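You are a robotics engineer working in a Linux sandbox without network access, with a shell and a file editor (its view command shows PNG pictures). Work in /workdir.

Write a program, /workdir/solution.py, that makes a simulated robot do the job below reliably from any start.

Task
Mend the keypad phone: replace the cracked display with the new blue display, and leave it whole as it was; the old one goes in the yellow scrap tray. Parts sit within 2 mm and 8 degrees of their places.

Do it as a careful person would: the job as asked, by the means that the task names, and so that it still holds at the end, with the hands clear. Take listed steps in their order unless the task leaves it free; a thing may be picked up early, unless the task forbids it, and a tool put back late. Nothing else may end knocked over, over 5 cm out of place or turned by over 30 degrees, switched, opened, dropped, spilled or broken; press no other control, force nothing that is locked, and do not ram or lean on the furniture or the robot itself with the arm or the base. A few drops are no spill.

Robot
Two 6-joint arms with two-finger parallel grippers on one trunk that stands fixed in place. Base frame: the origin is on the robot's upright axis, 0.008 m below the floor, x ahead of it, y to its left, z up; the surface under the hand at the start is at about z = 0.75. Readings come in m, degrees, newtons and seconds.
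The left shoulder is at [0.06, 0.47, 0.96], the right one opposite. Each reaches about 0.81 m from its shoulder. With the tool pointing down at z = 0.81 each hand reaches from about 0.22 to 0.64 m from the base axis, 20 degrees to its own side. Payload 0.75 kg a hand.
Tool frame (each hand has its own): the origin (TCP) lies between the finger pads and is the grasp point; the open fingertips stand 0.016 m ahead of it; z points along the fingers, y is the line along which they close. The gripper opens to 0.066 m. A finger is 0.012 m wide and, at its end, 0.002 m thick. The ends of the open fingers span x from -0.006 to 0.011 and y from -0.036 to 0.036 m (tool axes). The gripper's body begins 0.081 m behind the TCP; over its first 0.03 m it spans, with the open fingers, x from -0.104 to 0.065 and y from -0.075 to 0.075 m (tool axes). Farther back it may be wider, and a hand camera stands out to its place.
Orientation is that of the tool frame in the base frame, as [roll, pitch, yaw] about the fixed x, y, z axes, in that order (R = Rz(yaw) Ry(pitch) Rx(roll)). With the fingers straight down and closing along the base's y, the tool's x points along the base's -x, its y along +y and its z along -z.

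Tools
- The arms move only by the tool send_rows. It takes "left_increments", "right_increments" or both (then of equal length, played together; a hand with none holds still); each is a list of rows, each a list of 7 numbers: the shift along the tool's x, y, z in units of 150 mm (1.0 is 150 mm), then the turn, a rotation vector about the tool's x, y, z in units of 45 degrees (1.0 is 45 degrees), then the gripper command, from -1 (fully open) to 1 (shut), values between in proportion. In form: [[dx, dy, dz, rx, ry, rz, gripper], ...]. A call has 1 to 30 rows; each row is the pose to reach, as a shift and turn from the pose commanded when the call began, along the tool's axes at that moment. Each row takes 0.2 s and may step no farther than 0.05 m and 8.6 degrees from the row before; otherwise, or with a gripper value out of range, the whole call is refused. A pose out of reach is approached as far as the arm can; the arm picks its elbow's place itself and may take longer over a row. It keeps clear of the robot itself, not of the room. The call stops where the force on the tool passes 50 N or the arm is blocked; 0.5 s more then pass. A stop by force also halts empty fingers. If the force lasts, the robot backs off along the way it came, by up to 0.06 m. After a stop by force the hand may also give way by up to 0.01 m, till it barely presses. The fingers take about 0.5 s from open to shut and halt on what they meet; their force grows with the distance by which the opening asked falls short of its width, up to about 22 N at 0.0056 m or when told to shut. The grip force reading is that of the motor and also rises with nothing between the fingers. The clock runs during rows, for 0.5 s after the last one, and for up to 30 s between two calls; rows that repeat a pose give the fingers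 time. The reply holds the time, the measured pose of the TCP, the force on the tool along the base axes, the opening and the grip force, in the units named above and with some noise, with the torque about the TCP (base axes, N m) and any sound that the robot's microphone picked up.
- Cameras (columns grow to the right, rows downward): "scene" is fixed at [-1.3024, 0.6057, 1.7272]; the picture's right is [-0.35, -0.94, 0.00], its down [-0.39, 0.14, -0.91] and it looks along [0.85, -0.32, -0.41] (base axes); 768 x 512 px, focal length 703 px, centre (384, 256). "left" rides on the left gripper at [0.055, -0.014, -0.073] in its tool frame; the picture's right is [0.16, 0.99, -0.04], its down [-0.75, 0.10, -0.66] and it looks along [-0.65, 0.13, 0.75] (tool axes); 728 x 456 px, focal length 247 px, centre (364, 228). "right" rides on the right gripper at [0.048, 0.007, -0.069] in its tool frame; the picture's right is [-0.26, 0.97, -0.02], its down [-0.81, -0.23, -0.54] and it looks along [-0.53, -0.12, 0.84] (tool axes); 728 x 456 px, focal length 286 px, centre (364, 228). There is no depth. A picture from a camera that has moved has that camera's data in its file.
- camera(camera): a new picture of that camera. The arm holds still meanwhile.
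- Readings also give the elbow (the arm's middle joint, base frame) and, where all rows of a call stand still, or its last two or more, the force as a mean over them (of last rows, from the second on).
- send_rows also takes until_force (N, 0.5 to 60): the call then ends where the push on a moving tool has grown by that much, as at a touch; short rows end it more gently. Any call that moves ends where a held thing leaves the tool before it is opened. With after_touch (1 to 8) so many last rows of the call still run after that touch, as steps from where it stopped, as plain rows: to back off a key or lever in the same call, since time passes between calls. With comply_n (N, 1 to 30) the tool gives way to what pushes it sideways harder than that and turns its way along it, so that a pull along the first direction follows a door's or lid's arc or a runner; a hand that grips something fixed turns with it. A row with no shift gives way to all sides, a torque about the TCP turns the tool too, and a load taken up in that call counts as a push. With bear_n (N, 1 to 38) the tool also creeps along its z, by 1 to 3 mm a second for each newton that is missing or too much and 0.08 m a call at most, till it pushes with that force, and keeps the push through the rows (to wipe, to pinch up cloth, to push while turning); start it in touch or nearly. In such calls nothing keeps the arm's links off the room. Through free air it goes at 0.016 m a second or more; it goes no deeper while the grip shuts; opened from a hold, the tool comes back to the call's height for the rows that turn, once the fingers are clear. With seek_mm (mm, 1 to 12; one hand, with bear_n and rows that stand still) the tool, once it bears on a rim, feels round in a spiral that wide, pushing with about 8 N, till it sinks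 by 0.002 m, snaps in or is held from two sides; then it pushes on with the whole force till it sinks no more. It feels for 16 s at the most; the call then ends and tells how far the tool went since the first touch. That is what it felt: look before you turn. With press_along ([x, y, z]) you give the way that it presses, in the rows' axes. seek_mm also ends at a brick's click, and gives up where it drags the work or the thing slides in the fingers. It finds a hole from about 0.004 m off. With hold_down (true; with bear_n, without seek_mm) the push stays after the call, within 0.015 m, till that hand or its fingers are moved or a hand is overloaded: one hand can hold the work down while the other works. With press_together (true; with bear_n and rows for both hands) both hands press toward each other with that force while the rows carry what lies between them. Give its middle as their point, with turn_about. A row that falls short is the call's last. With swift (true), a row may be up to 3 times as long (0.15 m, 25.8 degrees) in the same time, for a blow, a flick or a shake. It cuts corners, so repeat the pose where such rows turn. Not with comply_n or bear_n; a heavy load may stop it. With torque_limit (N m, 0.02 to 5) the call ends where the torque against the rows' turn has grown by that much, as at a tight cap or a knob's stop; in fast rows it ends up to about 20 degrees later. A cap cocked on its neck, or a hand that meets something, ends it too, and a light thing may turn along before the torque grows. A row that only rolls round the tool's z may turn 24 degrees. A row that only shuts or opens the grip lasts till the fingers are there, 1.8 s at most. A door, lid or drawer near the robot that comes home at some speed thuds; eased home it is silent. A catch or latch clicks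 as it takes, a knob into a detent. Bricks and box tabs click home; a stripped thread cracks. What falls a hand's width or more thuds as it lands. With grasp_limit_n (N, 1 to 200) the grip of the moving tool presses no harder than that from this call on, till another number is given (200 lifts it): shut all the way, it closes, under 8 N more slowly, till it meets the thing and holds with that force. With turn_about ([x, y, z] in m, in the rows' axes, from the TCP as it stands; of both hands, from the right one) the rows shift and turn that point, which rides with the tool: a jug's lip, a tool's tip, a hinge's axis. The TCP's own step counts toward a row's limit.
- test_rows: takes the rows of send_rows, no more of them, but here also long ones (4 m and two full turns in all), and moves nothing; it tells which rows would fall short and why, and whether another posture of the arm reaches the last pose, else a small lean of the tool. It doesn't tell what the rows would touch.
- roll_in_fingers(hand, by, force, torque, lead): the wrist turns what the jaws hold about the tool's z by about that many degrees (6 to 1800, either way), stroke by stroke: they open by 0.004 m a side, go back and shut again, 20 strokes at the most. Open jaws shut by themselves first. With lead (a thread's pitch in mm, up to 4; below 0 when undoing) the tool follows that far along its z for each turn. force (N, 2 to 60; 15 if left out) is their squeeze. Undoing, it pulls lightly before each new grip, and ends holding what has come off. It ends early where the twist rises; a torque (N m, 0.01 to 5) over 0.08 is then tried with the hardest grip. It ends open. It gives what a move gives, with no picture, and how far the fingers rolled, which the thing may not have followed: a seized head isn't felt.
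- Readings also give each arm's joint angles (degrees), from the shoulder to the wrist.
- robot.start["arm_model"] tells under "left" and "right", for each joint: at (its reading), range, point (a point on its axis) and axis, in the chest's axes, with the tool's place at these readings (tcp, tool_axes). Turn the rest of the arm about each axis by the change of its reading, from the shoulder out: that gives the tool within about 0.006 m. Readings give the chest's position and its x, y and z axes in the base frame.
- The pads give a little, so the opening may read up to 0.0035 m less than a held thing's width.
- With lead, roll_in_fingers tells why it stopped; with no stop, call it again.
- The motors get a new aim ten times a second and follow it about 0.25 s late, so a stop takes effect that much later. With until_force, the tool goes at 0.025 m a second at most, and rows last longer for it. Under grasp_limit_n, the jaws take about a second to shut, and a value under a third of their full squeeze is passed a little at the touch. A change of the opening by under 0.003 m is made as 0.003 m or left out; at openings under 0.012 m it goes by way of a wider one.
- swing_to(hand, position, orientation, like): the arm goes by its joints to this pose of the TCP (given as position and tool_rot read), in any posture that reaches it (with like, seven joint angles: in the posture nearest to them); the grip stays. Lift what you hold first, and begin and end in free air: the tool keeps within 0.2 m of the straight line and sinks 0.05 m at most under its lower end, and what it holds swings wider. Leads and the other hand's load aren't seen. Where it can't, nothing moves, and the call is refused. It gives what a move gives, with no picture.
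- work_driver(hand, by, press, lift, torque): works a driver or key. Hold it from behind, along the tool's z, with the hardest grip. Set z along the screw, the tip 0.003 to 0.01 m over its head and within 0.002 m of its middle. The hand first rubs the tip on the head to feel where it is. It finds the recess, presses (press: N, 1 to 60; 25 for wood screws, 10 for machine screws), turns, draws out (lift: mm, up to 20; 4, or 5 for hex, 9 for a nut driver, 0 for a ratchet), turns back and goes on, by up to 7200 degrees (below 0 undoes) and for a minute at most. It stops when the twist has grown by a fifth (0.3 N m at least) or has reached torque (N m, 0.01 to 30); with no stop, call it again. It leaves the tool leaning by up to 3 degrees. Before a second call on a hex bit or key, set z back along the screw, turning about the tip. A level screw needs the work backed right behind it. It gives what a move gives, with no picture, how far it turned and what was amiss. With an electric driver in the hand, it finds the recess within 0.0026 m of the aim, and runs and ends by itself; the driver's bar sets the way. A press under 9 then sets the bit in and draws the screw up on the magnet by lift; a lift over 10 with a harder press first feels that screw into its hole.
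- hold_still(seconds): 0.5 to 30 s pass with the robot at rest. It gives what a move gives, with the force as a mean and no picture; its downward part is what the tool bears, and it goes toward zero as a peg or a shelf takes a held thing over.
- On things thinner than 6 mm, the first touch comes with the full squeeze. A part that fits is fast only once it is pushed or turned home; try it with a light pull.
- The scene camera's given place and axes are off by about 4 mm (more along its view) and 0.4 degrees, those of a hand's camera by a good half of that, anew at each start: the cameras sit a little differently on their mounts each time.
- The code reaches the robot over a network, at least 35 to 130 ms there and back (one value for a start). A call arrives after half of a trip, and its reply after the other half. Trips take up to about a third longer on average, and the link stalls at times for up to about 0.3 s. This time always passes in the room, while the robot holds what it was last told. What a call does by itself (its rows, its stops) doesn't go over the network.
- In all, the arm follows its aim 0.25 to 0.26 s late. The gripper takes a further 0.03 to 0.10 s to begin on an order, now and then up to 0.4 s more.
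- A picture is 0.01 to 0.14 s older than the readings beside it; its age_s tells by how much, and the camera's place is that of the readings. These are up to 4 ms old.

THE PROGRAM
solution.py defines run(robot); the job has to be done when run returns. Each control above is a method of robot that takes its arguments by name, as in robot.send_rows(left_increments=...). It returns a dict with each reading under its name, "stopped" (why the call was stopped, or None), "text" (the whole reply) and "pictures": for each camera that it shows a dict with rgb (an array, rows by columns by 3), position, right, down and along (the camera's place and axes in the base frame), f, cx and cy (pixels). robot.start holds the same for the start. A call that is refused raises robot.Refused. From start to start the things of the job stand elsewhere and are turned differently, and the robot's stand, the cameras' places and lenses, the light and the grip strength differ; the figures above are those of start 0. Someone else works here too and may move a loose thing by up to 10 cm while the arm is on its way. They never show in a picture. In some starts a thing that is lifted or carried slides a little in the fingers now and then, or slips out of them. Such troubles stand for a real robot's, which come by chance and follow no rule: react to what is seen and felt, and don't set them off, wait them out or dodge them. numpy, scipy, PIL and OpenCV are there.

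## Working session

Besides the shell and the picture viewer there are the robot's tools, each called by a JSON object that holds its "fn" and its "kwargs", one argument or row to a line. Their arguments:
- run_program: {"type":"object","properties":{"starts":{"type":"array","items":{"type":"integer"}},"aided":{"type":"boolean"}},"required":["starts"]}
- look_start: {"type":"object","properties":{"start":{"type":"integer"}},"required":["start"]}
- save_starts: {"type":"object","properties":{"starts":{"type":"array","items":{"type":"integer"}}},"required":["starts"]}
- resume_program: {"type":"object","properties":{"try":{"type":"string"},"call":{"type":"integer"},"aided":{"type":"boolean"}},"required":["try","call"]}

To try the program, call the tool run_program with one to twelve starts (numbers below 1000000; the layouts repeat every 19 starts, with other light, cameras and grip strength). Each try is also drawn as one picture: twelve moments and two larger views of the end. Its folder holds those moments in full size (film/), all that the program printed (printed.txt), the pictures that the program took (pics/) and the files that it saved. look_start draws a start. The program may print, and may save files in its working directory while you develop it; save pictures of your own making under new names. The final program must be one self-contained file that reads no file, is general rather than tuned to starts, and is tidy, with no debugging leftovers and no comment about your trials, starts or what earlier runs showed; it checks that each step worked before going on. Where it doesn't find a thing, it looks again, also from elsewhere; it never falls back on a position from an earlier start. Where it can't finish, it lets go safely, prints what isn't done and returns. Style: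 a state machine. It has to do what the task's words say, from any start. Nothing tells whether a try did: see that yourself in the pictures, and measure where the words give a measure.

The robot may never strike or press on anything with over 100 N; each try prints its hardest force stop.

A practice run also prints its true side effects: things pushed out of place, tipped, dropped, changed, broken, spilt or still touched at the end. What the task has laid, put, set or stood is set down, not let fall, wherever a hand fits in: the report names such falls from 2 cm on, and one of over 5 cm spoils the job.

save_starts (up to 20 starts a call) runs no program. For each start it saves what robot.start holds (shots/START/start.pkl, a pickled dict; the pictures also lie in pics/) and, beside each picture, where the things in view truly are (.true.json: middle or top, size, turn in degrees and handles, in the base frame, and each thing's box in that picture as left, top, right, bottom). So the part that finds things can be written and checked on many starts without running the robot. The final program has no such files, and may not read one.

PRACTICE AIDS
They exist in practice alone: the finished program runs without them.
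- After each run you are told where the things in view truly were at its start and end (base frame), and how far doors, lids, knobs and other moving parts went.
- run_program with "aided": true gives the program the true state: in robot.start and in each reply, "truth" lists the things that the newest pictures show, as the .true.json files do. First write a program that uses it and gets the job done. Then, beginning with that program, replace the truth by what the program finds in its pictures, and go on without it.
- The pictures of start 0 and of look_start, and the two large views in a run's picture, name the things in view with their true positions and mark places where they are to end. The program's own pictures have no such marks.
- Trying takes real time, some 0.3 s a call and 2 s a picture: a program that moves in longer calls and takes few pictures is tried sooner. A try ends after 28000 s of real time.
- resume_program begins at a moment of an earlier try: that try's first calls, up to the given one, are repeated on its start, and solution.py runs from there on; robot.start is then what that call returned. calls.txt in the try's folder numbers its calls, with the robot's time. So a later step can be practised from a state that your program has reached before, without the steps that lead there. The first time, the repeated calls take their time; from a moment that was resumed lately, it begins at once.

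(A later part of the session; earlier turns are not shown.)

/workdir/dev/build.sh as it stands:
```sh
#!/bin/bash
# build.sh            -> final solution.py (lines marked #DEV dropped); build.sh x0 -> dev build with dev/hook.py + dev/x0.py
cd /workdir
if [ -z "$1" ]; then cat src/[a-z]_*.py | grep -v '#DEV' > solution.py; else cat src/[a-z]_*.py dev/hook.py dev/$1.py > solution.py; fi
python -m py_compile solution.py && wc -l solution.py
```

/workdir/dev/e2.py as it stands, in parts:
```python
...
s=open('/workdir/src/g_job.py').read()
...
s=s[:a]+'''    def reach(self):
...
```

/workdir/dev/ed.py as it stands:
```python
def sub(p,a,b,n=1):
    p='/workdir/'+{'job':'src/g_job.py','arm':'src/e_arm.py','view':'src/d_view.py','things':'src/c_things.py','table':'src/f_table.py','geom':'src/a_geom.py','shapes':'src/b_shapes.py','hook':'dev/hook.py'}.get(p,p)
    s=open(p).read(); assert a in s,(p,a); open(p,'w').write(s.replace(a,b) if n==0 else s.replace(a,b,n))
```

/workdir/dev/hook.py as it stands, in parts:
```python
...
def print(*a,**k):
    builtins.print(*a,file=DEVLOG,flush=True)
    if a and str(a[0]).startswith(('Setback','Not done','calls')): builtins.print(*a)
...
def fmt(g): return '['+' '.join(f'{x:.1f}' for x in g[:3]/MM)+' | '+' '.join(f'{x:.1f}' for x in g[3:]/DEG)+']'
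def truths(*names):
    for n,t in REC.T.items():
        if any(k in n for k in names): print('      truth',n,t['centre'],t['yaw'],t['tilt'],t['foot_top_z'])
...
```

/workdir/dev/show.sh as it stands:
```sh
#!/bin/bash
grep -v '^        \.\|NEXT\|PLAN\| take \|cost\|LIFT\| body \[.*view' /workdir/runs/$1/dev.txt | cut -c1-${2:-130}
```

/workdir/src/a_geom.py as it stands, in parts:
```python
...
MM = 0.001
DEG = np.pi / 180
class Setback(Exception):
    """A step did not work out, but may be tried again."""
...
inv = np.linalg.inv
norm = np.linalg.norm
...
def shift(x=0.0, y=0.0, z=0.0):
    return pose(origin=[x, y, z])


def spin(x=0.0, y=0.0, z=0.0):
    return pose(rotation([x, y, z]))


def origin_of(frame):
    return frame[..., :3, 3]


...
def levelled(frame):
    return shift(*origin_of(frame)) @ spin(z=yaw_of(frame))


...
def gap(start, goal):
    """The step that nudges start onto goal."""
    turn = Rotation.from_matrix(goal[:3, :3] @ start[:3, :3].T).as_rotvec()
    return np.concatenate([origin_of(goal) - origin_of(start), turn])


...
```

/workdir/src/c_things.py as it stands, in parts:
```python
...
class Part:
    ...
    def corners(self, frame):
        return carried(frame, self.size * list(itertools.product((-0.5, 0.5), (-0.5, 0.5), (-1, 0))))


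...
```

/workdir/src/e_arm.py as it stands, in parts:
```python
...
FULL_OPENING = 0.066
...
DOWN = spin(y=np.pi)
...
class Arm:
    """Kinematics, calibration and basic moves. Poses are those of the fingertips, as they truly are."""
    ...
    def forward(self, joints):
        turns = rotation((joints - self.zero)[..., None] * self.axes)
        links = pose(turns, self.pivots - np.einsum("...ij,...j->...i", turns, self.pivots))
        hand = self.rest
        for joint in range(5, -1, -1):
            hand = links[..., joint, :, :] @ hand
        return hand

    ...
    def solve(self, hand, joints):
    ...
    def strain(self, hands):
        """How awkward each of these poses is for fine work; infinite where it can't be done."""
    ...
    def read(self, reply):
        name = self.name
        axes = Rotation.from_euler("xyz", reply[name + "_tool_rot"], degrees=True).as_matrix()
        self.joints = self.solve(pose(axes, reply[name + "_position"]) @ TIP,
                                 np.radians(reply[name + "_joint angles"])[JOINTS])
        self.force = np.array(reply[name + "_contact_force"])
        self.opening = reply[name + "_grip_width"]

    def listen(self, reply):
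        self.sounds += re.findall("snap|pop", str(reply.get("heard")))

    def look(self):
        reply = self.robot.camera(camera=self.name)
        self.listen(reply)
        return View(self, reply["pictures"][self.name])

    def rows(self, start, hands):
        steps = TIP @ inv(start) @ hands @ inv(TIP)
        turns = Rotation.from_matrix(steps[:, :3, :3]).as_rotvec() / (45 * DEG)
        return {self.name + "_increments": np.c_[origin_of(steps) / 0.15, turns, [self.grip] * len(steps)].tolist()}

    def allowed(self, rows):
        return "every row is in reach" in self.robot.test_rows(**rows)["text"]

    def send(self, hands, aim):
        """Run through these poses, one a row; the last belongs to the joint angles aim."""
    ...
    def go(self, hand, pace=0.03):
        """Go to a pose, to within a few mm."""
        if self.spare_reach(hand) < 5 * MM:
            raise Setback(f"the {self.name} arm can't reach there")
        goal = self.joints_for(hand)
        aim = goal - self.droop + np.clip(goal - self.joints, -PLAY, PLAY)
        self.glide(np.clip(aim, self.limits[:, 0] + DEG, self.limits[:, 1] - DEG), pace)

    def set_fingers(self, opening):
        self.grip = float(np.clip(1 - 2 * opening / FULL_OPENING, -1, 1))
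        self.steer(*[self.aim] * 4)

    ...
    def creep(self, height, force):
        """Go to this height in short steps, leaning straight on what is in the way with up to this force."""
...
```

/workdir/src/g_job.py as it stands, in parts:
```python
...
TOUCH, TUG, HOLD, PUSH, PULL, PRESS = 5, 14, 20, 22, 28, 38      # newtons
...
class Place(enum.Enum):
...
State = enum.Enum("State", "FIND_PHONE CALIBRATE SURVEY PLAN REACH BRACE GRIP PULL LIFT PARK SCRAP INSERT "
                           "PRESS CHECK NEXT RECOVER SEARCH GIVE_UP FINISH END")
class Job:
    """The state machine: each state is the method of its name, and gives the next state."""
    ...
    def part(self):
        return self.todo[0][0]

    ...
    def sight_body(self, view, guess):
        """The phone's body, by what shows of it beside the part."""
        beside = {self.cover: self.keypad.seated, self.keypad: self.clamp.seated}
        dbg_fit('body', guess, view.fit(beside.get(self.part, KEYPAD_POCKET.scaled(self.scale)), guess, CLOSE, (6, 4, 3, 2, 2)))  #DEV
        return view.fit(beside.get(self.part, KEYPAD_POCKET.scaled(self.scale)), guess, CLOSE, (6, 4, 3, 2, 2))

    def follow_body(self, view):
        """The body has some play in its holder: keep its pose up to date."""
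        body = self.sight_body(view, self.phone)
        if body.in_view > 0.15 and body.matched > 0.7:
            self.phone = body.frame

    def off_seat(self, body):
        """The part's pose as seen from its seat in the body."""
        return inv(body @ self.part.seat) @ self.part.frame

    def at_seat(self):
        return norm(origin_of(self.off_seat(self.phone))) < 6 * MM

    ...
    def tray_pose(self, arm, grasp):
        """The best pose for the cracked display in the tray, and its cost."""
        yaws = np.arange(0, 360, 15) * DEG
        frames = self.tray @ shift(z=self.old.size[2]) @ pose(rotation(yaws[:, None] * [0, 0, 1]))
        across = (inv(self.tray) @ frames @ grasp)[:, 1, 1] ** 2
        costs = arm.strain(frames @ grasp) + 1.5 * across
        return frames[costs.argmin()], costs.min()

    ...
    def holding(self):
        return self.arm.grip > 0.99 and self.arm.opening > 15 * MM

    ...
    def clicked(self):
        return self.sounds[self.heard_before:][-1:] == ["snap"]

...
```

```bash
cd /workdir && cat dev/hook.py && cat dev/x0.py && cat dev/resume.py && sed -n 1,80p dev/env.py
```

```text
# ======== DEV ONLY ========
import pickle, traceback, time
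np.set_printoptions(precision=2, suppress=True, linewidth=200)
import builtins
DEVLOG=open('dev.txt','w')
def print(*a,**k):
    builtins.print(*a,file=DEVLOG,flush=True)
    if a and str(a[0]).startswith(('Setback','Not done','calls')): builtins.print(*a)
class Rec:
    def __init__(s,r): s.r=r; s.start=r.start; s.Refused=r.Refused; s.calls=[('start',{},s.slim(r.start))]; s.T={}; s.fits=[]; s.note(r.start); s.t0=time.time()
    def slim(s,rep):
        if not rep.get('pictures'): rep={k:v for k,v in rep.items() if k!='truth'}
        return {k:({c:{a:b for a,b in p.items() if a!='rgb'} for c,p in v.items()} if k=='pictures' else v) for k,v in rep.items()}
    def note(s,rep):
        if rep.get('pictures'):
            for t in rep.get('truth') or []: s.T[t['name']]=t
    def __getattr__(s,n):
        def f(**kw):
            rep=getattr(s.r,n)(**kw); s.calls.append((n,kw,s.slim(rep))); s.note(rep)
            if n=='test_rows' and 'every row is' not in rep['text']: print('      test',rep['text'][:200])
            if rep.get('heard') or rep.get('stopped'): print('      #%d'%(len(s.calls)-1),'heard',rep.get('heard'),'stopped',rep.get('stopped'),[s.calls[-3][2].get(k[:-11]+'_contact_force') for k in kw if 'incr' in k])
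            return rep
        return f
def fmt(g): return '['+' '.join(f'{x:.1f}' for x in g[:3]/MM)+' | '+' '.join(f'{x:.1f}' for x in g[3:]/DEG)+']'
def truths(*names):
    for n,t in REC.T.items():
        if any(k in n for k in names): print('      truth',n,t['centre'],t['yaw'],t['tilt'],t['foot_top_z'])
def dbg(t,a,h): print('        .',len(REC.calls)-1,t,'%.1f'%(h/MM),fmt(gap(a.goal,a.hand)),a.force)
def dbg_fit(t,g,s): print('    #%d'%(len(REC.calls)-1),t,fmt(gap(np.eye(4),inv(g)@s.frame)),'view %.2f match %.2f'%(s.in_view,s.matched)); [f for f in REC.fits if f['frame'] is s.frame][-1]['use']=t
def enc(J,v):
    if isinstance(v,Arm): return ('@arm',v.name)
    if isinstance(v,Part): return ('@part',J.parts.index(v))
    if isinstance(v,enum.Enum): return ('@enum',type(v).__name__,v.name)
    if isinstance(v,Table): return ('@table',v.height,np.packbits(v.bare),v.yellow.astype(np.int8))
    if isinstance(v,(list,tuple)): return type(v)(enc(J,x) for x in v)
    return v
def snapshot(J,s):
    return dict(state=s.name,job={k:enc(J,v) for k,v in vars(J).items() if k not in('robot','closed')},parts=[{k:v for k,v in vars(p).items() if k in('frame','tries')} for p in J.parts],
        arms={a.name:{k:copy.deepcopy(v) for k,v in vars(a).items() if k!='robot'} for a in J.arms})
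def restore(blob):
    import zlib,base64
    start,call,S=pickle.loads(zlib.decompress(base64.b64decode(blob))); REC.start=start; REC.calls=[('start',{},start)]+[('skipped',{},{})]*call
    J=Job(REC); J.set_scale(S['job']['scale']); arms={a.name:a for a in J.arms}; parts=J.parts
    def dec(v):
        if isinstance(v,tuple) and v and isinstance(v[0],str):
            if v[0]=='@arm': return arms[v[1]]
            if v[0]=='@part': return parts[v[1]]
            if v[0]=='@enum': return globals()[v[1]][v[2]]
            if v[0]=='@table': t=Table(v[1]); t.bare=np.unpackbits(v[2])[:t.bare.size].reshape(t.bare.shape)>0; t.yellow=v[3]*1.0; return t
        return type(v)(dec(x) for x in v) if isinstance(v,(list,tuple)) else v
    vars(J).update({k:dec(v) for k,v in S['job'].items()})
    for p,d in zip(parts,S['parts']): vars(p).update(d)
    for n,d in S['arms'].items(): vars(arms[n]).update(d)
    for a in J.arms: a.sounds=J.sounds
    J.resumed=State[S['state']]
    return J,State[S['state']]
def dbg_state(J,s):
    print('#%d'%(len(REC.calls)-1),s.name,J.todo[0][0].name if J.todo else ''); REC.extra.setdefault('snaps',{}).setdefault(len(REC.calls)-1,snapshot(J,s))
    if STOP and STOP(J,s): raise KeyboardInterrupt
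STOP=None
def dbg_map(J):
    REC.extra.setdefault('maps',[]).append((J.table.bare.copy(),J.table.yellow.astype(np.int8)))
    if J.tray is not None: print('    tray',origin_of(J.tray)/MM,round(yaw_of(J.tray)/DEG))
_vi=View.__init__; _vf=View.fit
def vi(s,arm,p):
    global LASTVIEW
    _vi(s,arm,p); s.call=len(REC.calls)-1; LASTVIEW=s
def vf(s,shape,guess,spread,*a):
    r=_vf(s,shape,guess,spread,*a); REC.fits.append(dict(call=s.call,arm=s.arm.name,cal=s.arm.calibration,base=s.arm.base,opening=s.opening,joints=s.joints,shape=[np.float32(f) for f in shape.fields()],guess=guess,spread=spread,frame=r.frame,in_view=r.in_view,matched=r.matched,tag=getattr(shape,'tag',''))); return r
View.__init__=vi; View.fit=vf
def run(robot):
    global REC
    REC=Rec(robot); REC.extra={}
    try: main(REC)
    except KeyboardInterrupt: pass
    except Exception: traceback.print_exc(file=__import__('sys').stdout)
    print('calls',len(REC.calls),'pictures',sum(c[0]=='camera' for c in REC.calls),'real s',round(time.time()-REC.t0))
    pickle.dump(dict(calls=REC.calls,fits=REC.fits,**REC.extra),open('log.pkl','wb'))
def main(robot):
    Job(robot).run()
# resume.py RUN CALL [xN] : dev build that restores the Job at that call; dev/xN.py may define exp(J,state)
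import sys,pickle,zlib,base64,os
d=pickle.load(open(f'/workdir/runs/{sys.argv[1]}/log.pkl','rb')); c=int(sys.argv[2])
blob=base64.b64encode(zlib.compress(pickle.dumps((d['calls'][0][2],c,d['snaps'][c])))).decode()
body=open(f'/workdir/dev/{sys.argv[3]}.py').read() if len(sys.argv)>3 else 'def exp(J,s): J.run()\n'
open('/workdir/dev/xr.py','w').write(body+f'BLOB={blob!r}\ndef main(robot): exp(*restore(BLOB))\n'); os.system('/workdir/dev/build.sh xr')
import glob, pickle, json, time, sys, numpy as np, cv2
np.set_printoptions(precision=3, suppress=True, linewidth=200)
for _f in sorted(glob.glob('/workdir/src/[a-y]_*.py')): exec(compile(open(_f).read(),_f,'exec'))
class Fake:
    class Refused(Exception): pass
    def __init__(s,start): s.start=start
    def test_rows(s,**k): return {'text':'every row is in reach'}
def save(fn,ims,cols):
    ims=list(ims)
    while len(ims)%cols: ims.append(np.zeros_like(ims[0]))
    cv2.imwrite(fn,np.vstack([np.hstack(ims[i:i+cols]) for i in range(0,len(ims),cols)])[...,::-1])
def draw(v,items,size=500,margin=25,mask=True):
    """items: (shape, frame); crop around them, rotated 180"""
    P=[v.trace(s,f)[1] for s,f in items]; A=np.clip(np.vstack(P),0,[727,455]) if P else np.array([[150,0],[600,450]])
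    c=(A.min(0)+A.max(0))/2; h=(A.max(0)-A.min(0)).max()/2+margin; k=size/2/h
    M=np.array([[-k,0,size/2+k*c[0]],[0,-k,size/2+k*c[1]]])
    im=255*(v.rgb/255)**0.75
    if mask: im[...,2]+=(1-v.clear)*50
    im=cv2.warpAffine(np.clip(im,0,255).astype(np.uint8),M,(size,size),flags=cv2.INTER_CUBIC)
    for p,col in zip(P,[(0,255,255),(255,0,255),(255,255,0),(0,0,255)]*3):
        for q in p@M[:,:2].T+M[:,2]:
            if abs(q).max()<3000: cv2.circle(im,(int(q[0]*16),int(q[1]*16)),14,col,-1,cv2.LINE_AA,4)
    return im
def label(im,t): cv2.putText(im,t,(3,14),0,0.5,(255,255,0),1,cv2.LINE_AA); return im
def shot(s):
    d=pickle.load(open(f'/workdir/shots/{s}/start.pkl','rb')); T={}
    for f in glob.glob(f'/workdir/shots/{s}/pics/*.true.json'):
        j=json.load(open(f)); j=j if isinstance(j,list) else [v for v in j.values() if isinstance(v,list)][0]
        for t in j: T[t['name']]=t
    return d,T
def fmt(g): return ' '.join(f'{x:6.2f}' for x in np.r_[g[:3]/MM,g[3:]/DEG])
class Log:
    def __init__(s,run):
        s.dir=glob.glob(f'/workdir/runs/{run}')[0]; s.d=pickle.load(open(s.dir+'/log.pkl','rb')); s.calls=s.d['calls']; s.fits=s.d['fits']; s.start=s.calls[0][2]
        s.cams=[i for i,c in enumerate(s.calls) if c[0]=='camera']
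    def file(s,i,h):
        fs=sorted([f for f in glob.glob(s.dir+'/pics/*.png') if '/000_' not in f],key=lambda f:int(f.split('/')[-1].split('_')[0]))
        return fs[s.cams.index(i)-len(s.cams)] if i else f'{s.dir}/pics/000_{h}.png'
    def picture(s,i,h):
        p=dict(s.calls[i][2]['pictures'][h]); p['rgb']=cv2.imread(s.file(i,h))[...,::-1]; return p
    def view(s,i,h=None,cal=True):
        h=h or s.calls[i][1]['camera']; a=Arm(Fake(s.start),h,[]); a.read([c[2] for c in s.calls[:i+1] if h+'_position' in c[2]][-1])
        f=[f for f in s.fits if f['arm']==h]
        if cal and f: a.calibration=f[-1]['cal']; a.base=f[-1]['base']
        return View(a,s.picture(i,h))
    def fitview(s,f):
        v=s.view(f['call'],f['arm']); v.arm.calibration=f['cal']; v.arm.base=f['base']; v.refresh(); return v,Shape(*[np.float64(x) for x in f['shape']])
    def truth(s,i):
        T={}
        for c in s.calls[:i+1]:
            if c[2].get('pictures'):
                for t in c[2].get('truth') or []: T[t['name']]=t
        return T
def joints_log(L,h):
    a=Arm(Fake(L.start),h,[]); T=a.forward(a.joints); aim=a.joints; out=[]
    for i,(n,kw,rep) in enumerate(L.calls):
        if n!='send_rows' or h+'_increments' not in kw: continue
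        r=np.array(kw[h+'_increments'][-1]); T=T@pose(rotation(r[3:6]*45*DEG),r[:3]*0.15); q0=a.joints; a.read(rep); aim=a.solve(T,a.joints)
        out.append((i,a.joints/DEG,(a.joints-q0)/DEG,(aim-a.joints)/DEG,a.force,len(kw[h+'_increments'])))
    return out
```

```bash
cd /workdir && dev/show.sh 037_start101 150 | tail -70
```

```text
    peck [0.5 -0.4 1.9 | 0.0 -0.0 -0.1] [ 0.2  1.4 10.7] []
    peck [0.1 0.8 2.0 | 0.0 0.1 0.2] [-0.5  0.4  6.4] []
    peck [0.6 -0.1 2.0 | 0.1 -0.1 -0.1] [-1.   1.1  9.6] []
    push [0.8 0.1 1.6 | -0.2 -0.3 0.0] [-2.1  2.1 23. ] []
    #939 held [-0.0 -0.0 0.1 | 0.4 0.7 -0.0] view 0.69 match 0.97
    peck [0.7 -0.1 1.8 | 0.3 -0.1 0.1] [-0.9  1.3  7.4] []
    peck [0.4 0.1 1.9 | -0.0 -0.0 -0.2] [0.1 0.  7. ] []
    peck [0.8 -0.2 1.5 | -0.3 -0.1 -0.1] [-3.2  4.9 15.9] []
    push [0.8 0.1 1.4 | -0.4 -0.2 -0.1] [-2.   3.3 22.3] []
#993 CHECK front cover
    #996 check [-0.3 0.0 1.7 | -0.2 0.2 -2.4] view 0.74 match 0.91
      truth keypad phone body [0.362, 0.094, 0.674] -88.0 0 [0.67, 0.679]
      truth red front cover [0.362, 0.094, 0.684] -90.0 0 [0.68, 0.688]
    off 2.3917687667515986 1.9356575076549167
Setback: the front cover sits askew
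#996 RECOVER front cover
#998 REACH front cover
    was [-0.3 0.1 1.7 | -0.1 0.0 -2.4]
#1036 BRACE front cover
    room 4.0 9.0 35.0
    helper [0.4 -1.2 0.6 | -0.5 -0.5 0.3] [-6.2 -9.9 21.2]
#1095 GRIP front cover
    width 46.2 for 45.9 [0.9 1.3 -1.8 | -0.3 0.1 0.3]
#1097 PULL front cover
    #1134 held [0.4 0.7 -0.6 | -0.3 0.4 4.4] view 0.68 match 0.95
    apart [1.3 0.1 6.6 | 0.0 0.2 1.8] height 5.8
      truth keypad phone body [0.362, 0.094, 0.674] -88.0 0 [0.67, 0.679]
#1138 INSERT front cover
    #1145 held [-0.2 -0.1 -0.0 | 0.2 -0.2 -0.2] view 0.68 match 0.95
    peck [0.5 -0.7 1.6 | -0.2 0.0 -0.2] [-0.4  0.4 10.4] []
    peck [0.2 -0.0 1.6 | -0.1 0.0 -0.1] [-1.9  1.5  6. ] []
    peck [0.4 -0.4 1.7 | -0.2 -0.1 0.1] [-1.9  1.   6.6] []
    push [0.8 -0.1 1.0 | -0.4 -0.3 0.1] [-2.2  2.5 24.6] []
    #1218 held [0.0 0.1 0.4 | 0.4 1.6 -0.5] view 0.67 match 0.93
    peck [0.7 -0.0 1.6 | -0.1 -0.0 0.2] [-1.1  2.4  6. ] []
    push [0.7 -0.3 1.2 | -0.3 -0.1 0.1] [-0.7  0.6 22.2] []
#1262 CHECK front cover
    #1265 check [-0.6 -0.6 1.6 | -0.4 0.3 -1.7] view 0.73 match 0.90
      truth keypad phone body [0.362, 0.094, 0.674] -88.0 0 [0.67, 0.679]
      truth red front cover [0.362, 0.094, 0.684] -90.0 0 [0.68, 0.688]
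    off 2.322277916779292 2.0550546474542295
Setback: the front cover sits askew
#1265 RECOVER front cover
#1267 SEARCH front cover
    tray [372.   272.   661.14] -80
#1295 REACH front cover
    was [-0.1 -0.7 -0.7 | -0.3 -0.1 -1.5]
#1323 BRACE front cover
    room 3.0 10.0 36.0
    helper [0.4 0.1 -0.3 | -0.2 -0.4 0.3] [-3.1 -3.2 22. ]
#1394 GRIP front cover
    width 46.1 for 45.9 [1.0 1.1 -0.8 | -0.0 0.0 0.4]
#1396 PULL front cover
    #1443 held [-0.1 0.5 0.0 | -0.2 0.4 3.7] view 0.68 match 0.97
    apart [-0.6 0.4 6.7 | -0.0 0.1 1.8] height 6.0
      truth keypad phone body [0.362, 0.094, 0.674] -88.0 0 [0.67, 0.679]
#1449 INSERT front cover
    #1456 held [-0.2 -0.0 -0.0 | -0.0 0.0 -0.2] view 0.68 match 0.96
    peck [-0.3 0.1 1.1 | 0.0 0.1 -0.2] [-2.4  1.   5.8] []
    push [0.3 -0.5 0.5 | -0.3 -0.1 0.0] [-2.7  2.1 23.2] []
#1506 CHECK front cover
    #1509 check [-0.1 -0.5 1.7 | -0.0 0.1 -1.4] view 0.73 match 0.91
      truth keypad phone body [0.362, 0.094, 0.674] -88.0 0 [0.67, 0.679]
      truth red front cover [0.362, 0.094, 0.684] -89.0 0 [0.68, 0.688]
    off 1.9417242376806552 1.7601710510311495
#1509 PRESS front cover
      #1545 heard snap stopped None [[0.1, 0.5, 23.6]]
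    press [0.9 0.1 -1.5 | -0.4 -0.4 0.2] [ 1.6 -2.4 40.9] 0.0388 ['snap']
#1563 FINISH 
calls 1568 pictures 73 real s 826
```

```bash
cd /workdir && grep -v '^        \.\|NEXT\|cost' runs/037_start101/dev.txt | cut -c1-140 | head -150
```

```text
#0 FIND_PHONE front cover
#2 CALIBRATE front cover
    right res 0.19 8 scale [88.15 88.15 84.87] phone [368.03  91.11 683.18]
    left res 0.28 8 scale [88.33 88.33 87.33] phone [366.21  93.41 675.92]
#58 SURVEY front cover
    tray [370.4  272.8  661.14] -80
      glass 0.02 1.06 match 0.94 new display
      glass 0.02 1.09 match 0.97 new display
      glass 0.25 0.01 match 0.57 new display
      glass 0.06 1.13 match 0.98 new display
      glass 0.05 1.14 match 0.98 new display
      glass 0.06 1.20 match 0.98 new display
#76 PLAN front cover
#80 REACH front cover
    #85 take [0.3 0.5 1.6 | -1.3 0.1 0.1] view 0.72 match 0.86
    #94 take [0.1 -0.2 -1.0 | -0.3 -0.1 0.0] view 0.75 match 0.84
    #94 body [0.8 0.3 0.2 | -0.0 0.1 0.0] view 0.60 match 0.89
    was [-0.3 -0.1 0.4 | 0.0 -0.1 0.1]
#104 BRACE front cover
    room 5.0 13.0 22.0
    helper [0.7 -0.7 -0.2 | 0.1 -0.2 -0.1] [-1.6 -3.2 23.5]
#175 GRIP front cover
    width 45.7 for 45.9 [0.2 0.2 0.1 | -0.1 0.0 -0.1]
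#177 PULL front cover
      #193 heard pop stopped None [[2.6, -3.3, -13.2]]
    #214 held [0.3 0.2 -0.3 | -0.3 -1.6 0.1] view 0.69 match 0.92
    #214 body [1.0 0.7 1.2 | 0.0 0.1 -0.0] view 0.60 match 0.86
    #214 body [0.8 1.1 1.2 | 0.0 0.0 -0.1] view 0.60 match 0.22
    apart [3.3 -4.7 10.8 | -0.8 -2.6 -0.0] height 12.3
      truth keypad phone body [0.362, 0.094, 0.674] -88.0 0 [0.67, 0.679]
#214 LIFT front cover
#214 PARK front cover
    #219 held [0.0 -0.1 -0.2 | 0.1 -0.0 -0.2] view 0.69 match 1.00
    touch [0.2 0.4 1.3 | 0.0 -0.2 -0.1] [-0.5  1.5 12. ]
#239 PLAN keypad
#239 REACH keypad
    #246 take [0.7 0.6 0.1 | -0.7 -0.2 -0.1] view 1.00 match 0.98
    #255 take [0.4 0.3 -0.2 | -0.7 -0.5 -0.1] view 1.00 match 1.00
    #259 body [0.6 0.5 0.2 | 0.1 0.0 0.0] view 1.00 match 0.83
    was [0.5 0.4 -0.4 | -0.1 -0.0 -0.2]
#273 GRIP keypad
    width 36.4 for 37.1 [-0.2 -0.1 0.4 | -0.1 0.1 -0.3]
#275 LIFT keypad
#293 PARK keypad
    #298 held [0.0 -0.0 0.0 | -0.3 -0.9 -0.1] view 1.00 match 0.88
    touch [1.1 -0.4 0.2 | -0.3 -0.2 0.4] [-1.3  0.8  9.6]
#318 PLAN display clamp
#318 REACH display clamp
    #325 take [0.8 0.3 0.8 | -0.5 -0.0 -0.1] view 1.00 match 0.92
    #334 take [0.2 0.1 -0.3 | -0.5 0.1 0.0] view 1.00 match 0.92
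    #334 body [1.1 0.4 0.7 | -0.0 -0.0 0.0] view 0.30 match 0.95
    was [-0.1 -0.0 -0.2 | 0.0 0.0 -0.1]
#350 BRACE display clamp
    room 12.0 14.0 30.0
    helper [1.3 -3.4 -1.5 | -0.4 -0.1 -0.2] [ -5.2 -11.5  22. ]
#419 GRIP display clamp
    width 38.4 for 38.9 [0.3 0.2 -0.7 | -0.0 -0.1 0.1]
#421 PULL display clamp
      #423 heard pop stopped None [[0.3, -0.3, 1.4]]
    #456 held [0.1 0.1 0.3 | 0.1 0.2 0.2] view 0.88 match 0.87
    #456 body [1.0 0.5 0.8 | 0.1 -0.1 0.0] view 0.27 match 0.93
    #456 body [-1.0 1.2 -6.6 | 0.0 -0.2 0.0] view 0.27 match 0.93
    apart [1.0 -1.3 6.8 | 0.2 -0.1 -0.0] height 6.9
      truth keypad phone body [0.362, 0.094, 0.674] -88.0 0 [0.67, 0.679]
#456 LIFT display clamp
#456 PARK display clamp
    #461 held [0.2 0.1 -0.3 | -0.3 -0.0 -0.2] view 0.88 match 0.87
    touch [1.1 0.0 2.1 | -0.0 0.2 0.1] [-0.3 -0.5  6.7]
#483 PLAN cracked display
#483 REACH cracked display
    #490 take [0.8 0.6 0.8 | 0.0 -0.4 -0.1] view 1.00 match 0.96
    #501 take [-0.1 -0.2 -0.3 | -0.0 -0.3 -0.0] view 1.00 match 0.97
    #503 body [0.9 0.4 0.9 | 0.1 -0.1 0.1] view 0.31 match 0.93
    was [-0.1 0.0 -0.5 | -0.1 0.1 -0.1]
#513 GRIP cracked display
    width 32.8 for 33.6 [0.3 0.2 -0.1 | -0.1 0.0 -0.3]
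#515 LIFT cracked display
#531 SCRAP cracked display
    #536 held [-0.1 0.1 0.6 | -0.1 -0.0 0.5] view 0.78 match 0.82
    tray [370.   274.   661.14] -80
    touch [1.6 -0.3 2.6 | -0.0 -0.3 -0.1] [ 0.  -0.6  5.7]
    #557 take [0.2 -0.3 -0.6 | -0.2 -0.6 -0.2] view 0.99 match 0.93
    yellow 1.00
      truth cracked display [0.366, 0.274, 0.667] -80.0 0 [0.665, 0.67]
      truth yellow scrap tray [0.366, 0.276, 0.672] -85.0 0 [0.661, 0.682]
#557 PLAN new display
#557 REACH new display
    #564 take [-3.0 2.5 9.8 | 0.3 -0.4 -0.1] view 1.00 match 1.00
    #569 take [-0.4 -0.2 0.6 | 0.2 0.2 -0.0] view 1.00 match 0.97
#573 GRIP new display
    width 32.6 for 33.6 [-0.5 0.8 0.7 | 0.2 0.0 -0.1]
#575 LIFT new display
#591 INSERT new display
    #598 held [0.3 0.5 0.4 | -0.0 -0.0 -0.3] view 0.83 match 1.00
    #598 body [0.8 0.6 0.8 | -0.0 -0.0 0.0] view 0.30 match 0.90
    peck [0.0 0.5 -0.6 | -0.1 0.1 0.1] [ 0.8 -1.9  8.4] []
#624 CHECK new display
    #627 body [0.1 0.0 0.2 | -0.2 -0.3 0.0] view 0.28 match 0.97
    #627 check [-0.2 0.4 -1.1 | -0.0 0.2 -0.1] view 1.00 match 1.00
      truth new blue display [0.382, 0.095, 0.68] -88.0 0 [0.677, 0.682]
      truth keypad phone body [0.362, 0.094, 0.674] -88.0 0 [0.67, 0.679]
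    off 0.3964113266904795 -1.0675471338888638
#627 PLAN display clamp
#627 REACH display clamp
    #634 take [-0.2 -0.4 -0.4 | -0.1 -0.3 -0.1] view 1.00 match 0.93
    #643 take [0.3 0.1 -0.1 | -0.1 -0.4 0.1] view 1.00 match 0.97
#665 GRIP display clamp
    width 38.4 for 38.9 [0.9 0.3 0.2 | 0.1 -0.3 -0.0]
#667 LIFT display clamp
#671 INSERT display clamp
    #680 held [-0.2 0.3 0.2 | 0.2 -0.1 0.0] view 0.89 match 0.89
    #680 body [0.1 -0.1 0.1 | 0.0 0.0 0.1] view 0.23 match 0.94
    peck [0.9 0.7 3.3 | 0.1 0.1 0.1] [-1.   0.9  6.5] []
    peck [-0.1 0.4 0.6 | -0.0 0.2 -0.1] [-0.5 -0.2  6.2] []
    push [0.8 -0.2 0.5 | -0.4 -0.2 0.2] [-0.2 -0.3 22.9] []
      #738 heard snap stopped None [[-0.2, -0.3, 22.9]]
#742 CHECK display clamp
    #745 body [-0.0 -0.1 -0.2 | 0.1 0.0 -0.1] view 0.28 match 0.94
    #745 check [-0.0 -0.0 -0.5 | -0.2 0.3 0.1] view 1.00 match 0.98
      truth keypad phone body [0.362, 0.094, 0.674] -88.0 0 [0.67, 0.679]
      truth steel display clamp [0.385, 0.095, 0.681] -88.0 0 [0.679, 0.683]
    off 0.10967687542347976 -0.2559610959810242
#745 PLAN keypad
#745 REACH keypad
    #752 take [-0.8 -0.6 0.4 | -0.5 -0.2 0.1] view 1.00 match 1.00
    #757 take [0.7 0.3 -0.6 | -0.3 -0.6 -0.1] view 1.00 match 1.00
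#767 GRIP keypad
    width 36.4 for 37.1 [1.0 1.1 0.2 | 0.2 -0.1 0.2]
#769 LIFT keypad
#789 INSERT keypad
    #796 held [0.0 0.9 0.1 | -0.5 -0.8 0.1] view 1.00 match 0.98
    #796 body [-0.1 -0.2 -0.9 | 0.0 -0.0 0.3] view 0.67 match 0.83
    peck [-0.1 0.7 0.2 | 0.3 -0.1 -0.2] [-0.8  1.5  7.8] []
#824 CHECK keypad
    #827 body [-0.3 0.0 -0.0 | 0.1 0.1 -0.1] view 1.00 match 0.90
    #827 check [-0.1 0.1 -0.0 | -0.5 -0.2 -0.1] view 1.00 match 1.00
      truth white keypad [0.334, 0.093, 0.682] -88.0 0 [0.677, 0.686]
      truth keypad phone body [0.362, 0.094, 0.674] -88.0 0 [0.67, 0.679]
    off 0.1871853089074997 0.19459697819496252
#827 PLAN front cover
#827 REACH front cover
    #834 take [0.2 -0.3 0.7 | -0.0 0.5 -0.0] view 0.72 match 1.00
    #839 take [0.2 0.0 -0.6 | -0.1 0.4 0.0] view 0.75 match 1.00
#857 GRIP front cover
    width 45.7 for 45.9 [0.7 0.5 0.6 | 0.1 -0.5 -0.1]
#859 LIFT front cover
#865 INSERT front cover
    #874 held [-0.5 0.6 0.4 | -0.3 0.2 0.2] view 0.69 match 0.97
    peck [0.5 -0.4 1.9 | 0.0 -0.0 -0.1] [ 0.2  1.4 10.7] []
    peck [0.1 0.8 2.0 | 0.0 0.1 0.2] [-0.5  0.4  6.4] []
```

```bash
cd /workdir/dev && python - <<'E'
from ed import sub
sub('arm','''        chunks = np.array_split(np.array(hands), (len(hands) + 21) // 22)
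        if not all(self.allowed(self.rows(last, chunk)) for chunk in chunks):
            raise Setback(f"the {self.name} arm can't reach there")
        for chunk in chunks:
            reply''','''        for chunk in np.array_split(np.array(hands), (len(hands) + 21) // 22):
            if not self.allowed(self.rows(last, chunk)):
                self.aim = self.solve(last, self.joints)
                raise Setback(f"the {self.name} arm can't reach there")
            reply''')
sub('things','''    def grasp(self, quarters, lean):
        """The hand in the part's frame, turned by so many quarters and leaning about the line of the pinch."""
        between = shift(self.grasp_at, 0, 4.9 * MM * abs(np.sin(lean)) - self.depth)
        return between @ spin(z=quarters * np.pi / 2) @ spin(y=-lean) @ DOWN
''','''    def grasp(self, lean, quarters=0, aside=0):
        """The hand in the part's frame: leaning about the line of the pinch, turned, and off the middle."""
        between = shift(self.grasp_at, 0, 4.9 * MM * abs(np.sin(lean)) - self.depth)
        return between @ spin(z=quarters * np.pi / 2) @ shift(aside * self.size[0] / 5) @ spin(y=-lean) @ DOWN
''')
sub('job','''        turns = range(4) if part in (self.old, self.new) else (0, 2)
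        for arm, quarters, lean in itertools.product([self.main] if self.at_seat() else self.arms,
                                                     turns, range(-24, 25, 4)):
            grasp, width = part.grasp(quarters, lean * DEG), part.size[1 - quarters % 2]
            cost = arm.strain(part.frame @ grasp) + (lean / 10) ** 2 + (quarters > 0) + 9 * self.bad_widths.count(width)
            options.append((cost + 12, arm, grasp, width, State.PARK))
            if self.place is Place.TRAY:
                options.append((cost + self.tray_pose(arm, grasp)[1], arm, grasp, width, State.SCRAP))
            if self.place is Place.PHONE and arm is self.main and quarters == 0:
                options.append((cost + arm.strain(self.phone @ part.seat @ grasp), arm, grasp, width, State.INSERT))
        cost, arm, self.grasp, self.width, self.then = min(options, key=lambda option: option[0])
''','''        turns = range(4) if part in (self.old, self.new) else (0, 2)
        arms, asides = ([self.main], [0]) if self.at_seat() else (self.arms, [0, 1, -1])
        for arm, quarters, aside, lean in itertools.product(arms, turns, asides, range(-24, 25, 4)):
            grasp, pinch = part.grasp(lean * DEG, quarters, aside), (part.size[1 - quarters % 2], aside)
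            cost = (arm.strain(part.frame @ grasp) + (lean / 10) ** 2 + (quarters > 0) + 3 * abs(aside)
                    + 14 * self.bad_pinches.count(pinch))
            ways = {State.PARK: 12}
            if self.place is Place.TRAY:
                ways[State.SCRAP] = self.tray_pose(arm, grasp)[1]
            if self.place is Place.PHONE and arm is self.main and quarters == aside == 0:
                ways[State.INSERT] = arm.strain(self.phone @ part.seat @ grasp)
            options += [(cost + more, arm, grasp, pinch, then) for then, more in ways.items()]
        cost, arm, self.grasp, self.pinch, self.then = min(options, key=lambda option: option[0])
''')
sub('things','''        return between @ spin(z=quarters * np.pi / 2) @ shift(aside * self.size[0] / 5) @ spin(y=-lean) @ DOWN
''','''        off = np.roll([aside * self.size[0] / 5, 0], quarters)
        return shift(*off) @ between @ spin(z=quarters * np.pi / 2) @ spin(y=-lean) @ DOWN
''')
sub('job','part.grasp(0, lean * DEG)','part.grasp(lean * DEG)')
sub('job','part.grasp(0, 20 * DEG)','part.grasp(20 * DEG)')
sub('job','self.grasp = self.width = self.then = None','self.grasp = self.pinch = self.then = None')
sub('job','self.bad_widths.append(self.width)','self.bad_pinches.append(self.pinch)')
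sub('job','bad_widths','bad_pinches',0)
sub('job','''    def run(self):
''','''    @property
    def width(self):
        return self.pinch[0]

    def run(self):
''')
sub('job','''        if self.at_seat():
            print('    was', fmt(gap(np.eye(4), self.off_seat(self.sight_body(LASTVIEW, self.phone).frame))))  #DEV
            arm.set_fingers(self.width + 6 * MM)
        arm.creep(0, TOUCH)
        if arm.height > 1.2 * MM:
''','''        if self.at_seat(): print('    was', fmt(gap(np.eye(4), self.off_seat(self.sight_body(LASTVIEW, self.phone).frame))))  #DEV
        arm.set_fingers(self.width + 6 * MM)
        arm.creep(0, TOUCH)
        if arm.height > 1.2 * MM:
            self.bad_pinches.append(self.pinch)
''')
sub('job','''        """The body has some play in its holder: keep its pose up to date."""
        body = self.sight_body(view, self.phone)
        if body.in_view > 0.15 and body.matched > 0.7:
            self.phone = body.frame
''','''        """The body has some play in its holder: keep its place up to date while its empty pocket shows."""
        if self.part in (self.new, self.clamp):
            body = self.sight_body(view, self.phone)
            if body.in_view > 0.15 and body.matched > 0.7:
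                self.phone = shift(z=self.phone[2, 3] - body.frame[2, 3]) @ levelled(body.frame)
''')
sub('job','''                if part is not self.cover:
                    self.follow_body(view)
''','''                self.follow_body(view)
''')
sub('job','sunk = arm.height < (1.6 if','sunk = arm.height < (2 if')
sub('job','5, 14, 20, 22, 28, 38','5, 14, 20, 27, 28, 38')
sub('job','''        off = part.corners(self.off_seat(self.phone)) - part.corners(np.eye(4))
        print('    off', np.abs(off[:, :2]).max() / MM, off[:, 2].max() / MM)  #DEV
        if not self.clicked() and (np.abs(off[:, :2]).max() > 2 * MM or off[:, 2].max() > (3 if part.clicks else 1.3) * MM):
''','''        off = part.corners(self.off_seat(self.phone)) - part.corners(np.eye(4))
        print('    off %.1f %.1f' % (norm(off.mean(0)[:2]) / MM, off[:, 2].max() / MM))  #DEV
        askew = norm(off.mean(0)[:2]) > 1.7 * MM or off[:, 2].max() > (3.2 if part.clicks else 1.3) * MM
        if askew and not self.clicked():
''')
E
cd /workdir; grep -h -B3 -A12 'left the tool' runs/03[0-7]_*/dev.txt | grep -v '^        \.' | grep 'left the tool\|#[0-9]* [A-Z]' | cut -c1-150 | head -70
```

```text
      #420 heard None stopped stopped in row 11 (left hand): the held thing left the tool; the commanded pose is now the measured one [[0.7, 0.1, 5.8]
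Setback: the left arm was stopped: stopped in row 11 (left hand): the held thing left the tool; the commanded pose is now the measured one
#420 RECOVER keypad
#421 SEARCH keypad
#435 PLAN keypad
#435 GRIP keypad
      #782 heard None stopped stopped in row 1 (left hand): the held thing left the tool; the commanded pose is now the measured one [[-0.6, 0.6, -2.6
Setback: the left arm was stopped: stopped in row 1 (left hand): the held thing left the tool; the commanded pose is now the measured one
#782 RECOVER front cover
#783 SEARCH front cover
#798 PLAN front cover
#800 GRIP front cover
#319 SCRAP cracked display
      #321 heard None stopped stopped in row 6 (left hand): the held thing left the tool; the commanded pose is now the measured one [[1.1, -2.2, -2.3
Setback: the left arm was stopped: stopped in row 6 (left hand): the held thing left the tool; the commanded pose is now the measured one
#321 RECOVER cracked display
#322 SEARCH cracked display
#338 PLAN cracked display
#287 PARK cracked display
      #292 heard None stopped stopped in row 5 (right hand): the held thing left the tool; the commanded pose is now the measured one [[-1.2, -3.8, 0.
Setback: the right arm was stopped: stopped in row 5 (right hand): the held thing left the tool; the commanded pose is now the measured one
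#292 RECOVER cracked display
#293 SEARCH cracked display
#307 PLAN cracked display
#307 REACH cracked display
#366 INSERT new display
      #368 heard None stopped stopped in row 11 (left hand): the held thing left the tool; the commanded pose is now the measured one [[1.7, -3.6, -3.
Setback: the left arm was stopped: stopped in row 11 (left hand): the held thing left the tool; the commanded pose is now the measured one
#368 RECOVER new display
#369 SEARCH new display
#385 PLAN new display
      #681 heard snap stopped stopped in row 11 (right hand): the held thing left the tool; the commanded pose is now the measured one [[-1.6, -1.7, 0
Setback: the right arm was stopped: stopped in row 11 (right hand): the held thing left the tool; the commanded pose is now the measured one
#681 RECOVER front cover
      #682 heard None stopped stopped in row 1 (right hand): the held thing left the tool; the commanded pose is now the measured one [[3.0, 3.8, 0.8]
Setback: the right arm was stopped: stopped in row 1 (right hand): the held thing left the tool; the commanded pose is now the measured one
#682 RECOVER front cover
#683 SEARCH front cover
#699 PLAN front cover
#701 REACH front cover
#596 LIFT new display
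#598 INSERT new display
      #604 heard None stopped stopped in row 13 (left hand): the held thing left the tool; the commanded pose is now the measured one [None]
Setback: the left arm was stopped: stopped in row 13 (left hand): the held thing left the tool; the commanded pose is now the measured one
#604 RECOVER new display
#606 SEARCH new display
#632 PLAN new display
#636 REACH new display
#750 INSERT new display
      #754 heard None stopped stopped in row 6 (left hand): the held thing left the tool; the commanded pose is now the measured one [[0.0, 0.6, -2.2]
Setback: the left arm was stopped: stopped in row 6 (left hand): the held thing left the tool; the commanded pose is now the measured one
#754 RECOVER new display
#756 SEARCH new display
```

```bash
cd /workdir && cat > dev/x8.py <<'E'
# full job with parts dropped at random points of their carries
CHANCE=0.5
def dropper(J,seed):
    rng=np.random.default_rng(seed); S=dict(left=None,done=set())
    travel=Job.travel; send=Arm.send
    def tr(s,goal,*a,**k):
        if s.holding() and len(s.todo) not in S['done']:
            S['done'].add(len(s.todo))
            if rng.random()<CHANCE: S['left']=int(rng.integers(3,10+norm(gap(s.arm.hand,goal)[:3])/0.02))
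        travel(s,goal,*a,**k)
    def sd(s,hands,aim):
        if S['left'] is None or s is not J.arm: return send(s,hands,aim)
        if S['left']>=min(len(hands),24):
            S['left']=max(S['left']-len(hands),0); return send(s,hands,aim)
        k=S['left']; S['left']=None
        hs=np.array((list(hands)+[hands[-1]]*2)[:k+2]); hs=np.concatenate([hs,hs[-1:],hs[-1:]])
        rows=s.rows(s.forward(s.aim),hs)
        for r in list(rows.values())[0][k:]: r[6]=1-2*(s.opening+8*MM)/FULL_OPENING
        rep=s.robot.send_rows(**rows); s.read(rep); s.listen(rep); s.aim=s.solve(hs[-1],s.joints)
        s.look(); print('  DROP #%d'%(len(REC.calls)-1),J.part.name,'at',origin_of(inv(J.phone)@s.hand)/MM); truths(J.part.name[-6:] if J.part not in (J.old,J.new) else J.part.name[:3])
        s.grip=1-2*s.opening/FULL_OPENING; s.go(shift(z=8*MM)@s.hand); s.set_fingers(0)
        raise Setback('dropped')
    Job.travel=tr; Arm.send=sd
def main(robot):
    J=Job(robot); dropper(J,int(abs(robot.start['left_position'][0])*1e4+robot.start['pictures']['left']['f']*100)); J.run()
E
dev/build.sh x8
```

```text
1522 solution.py
```

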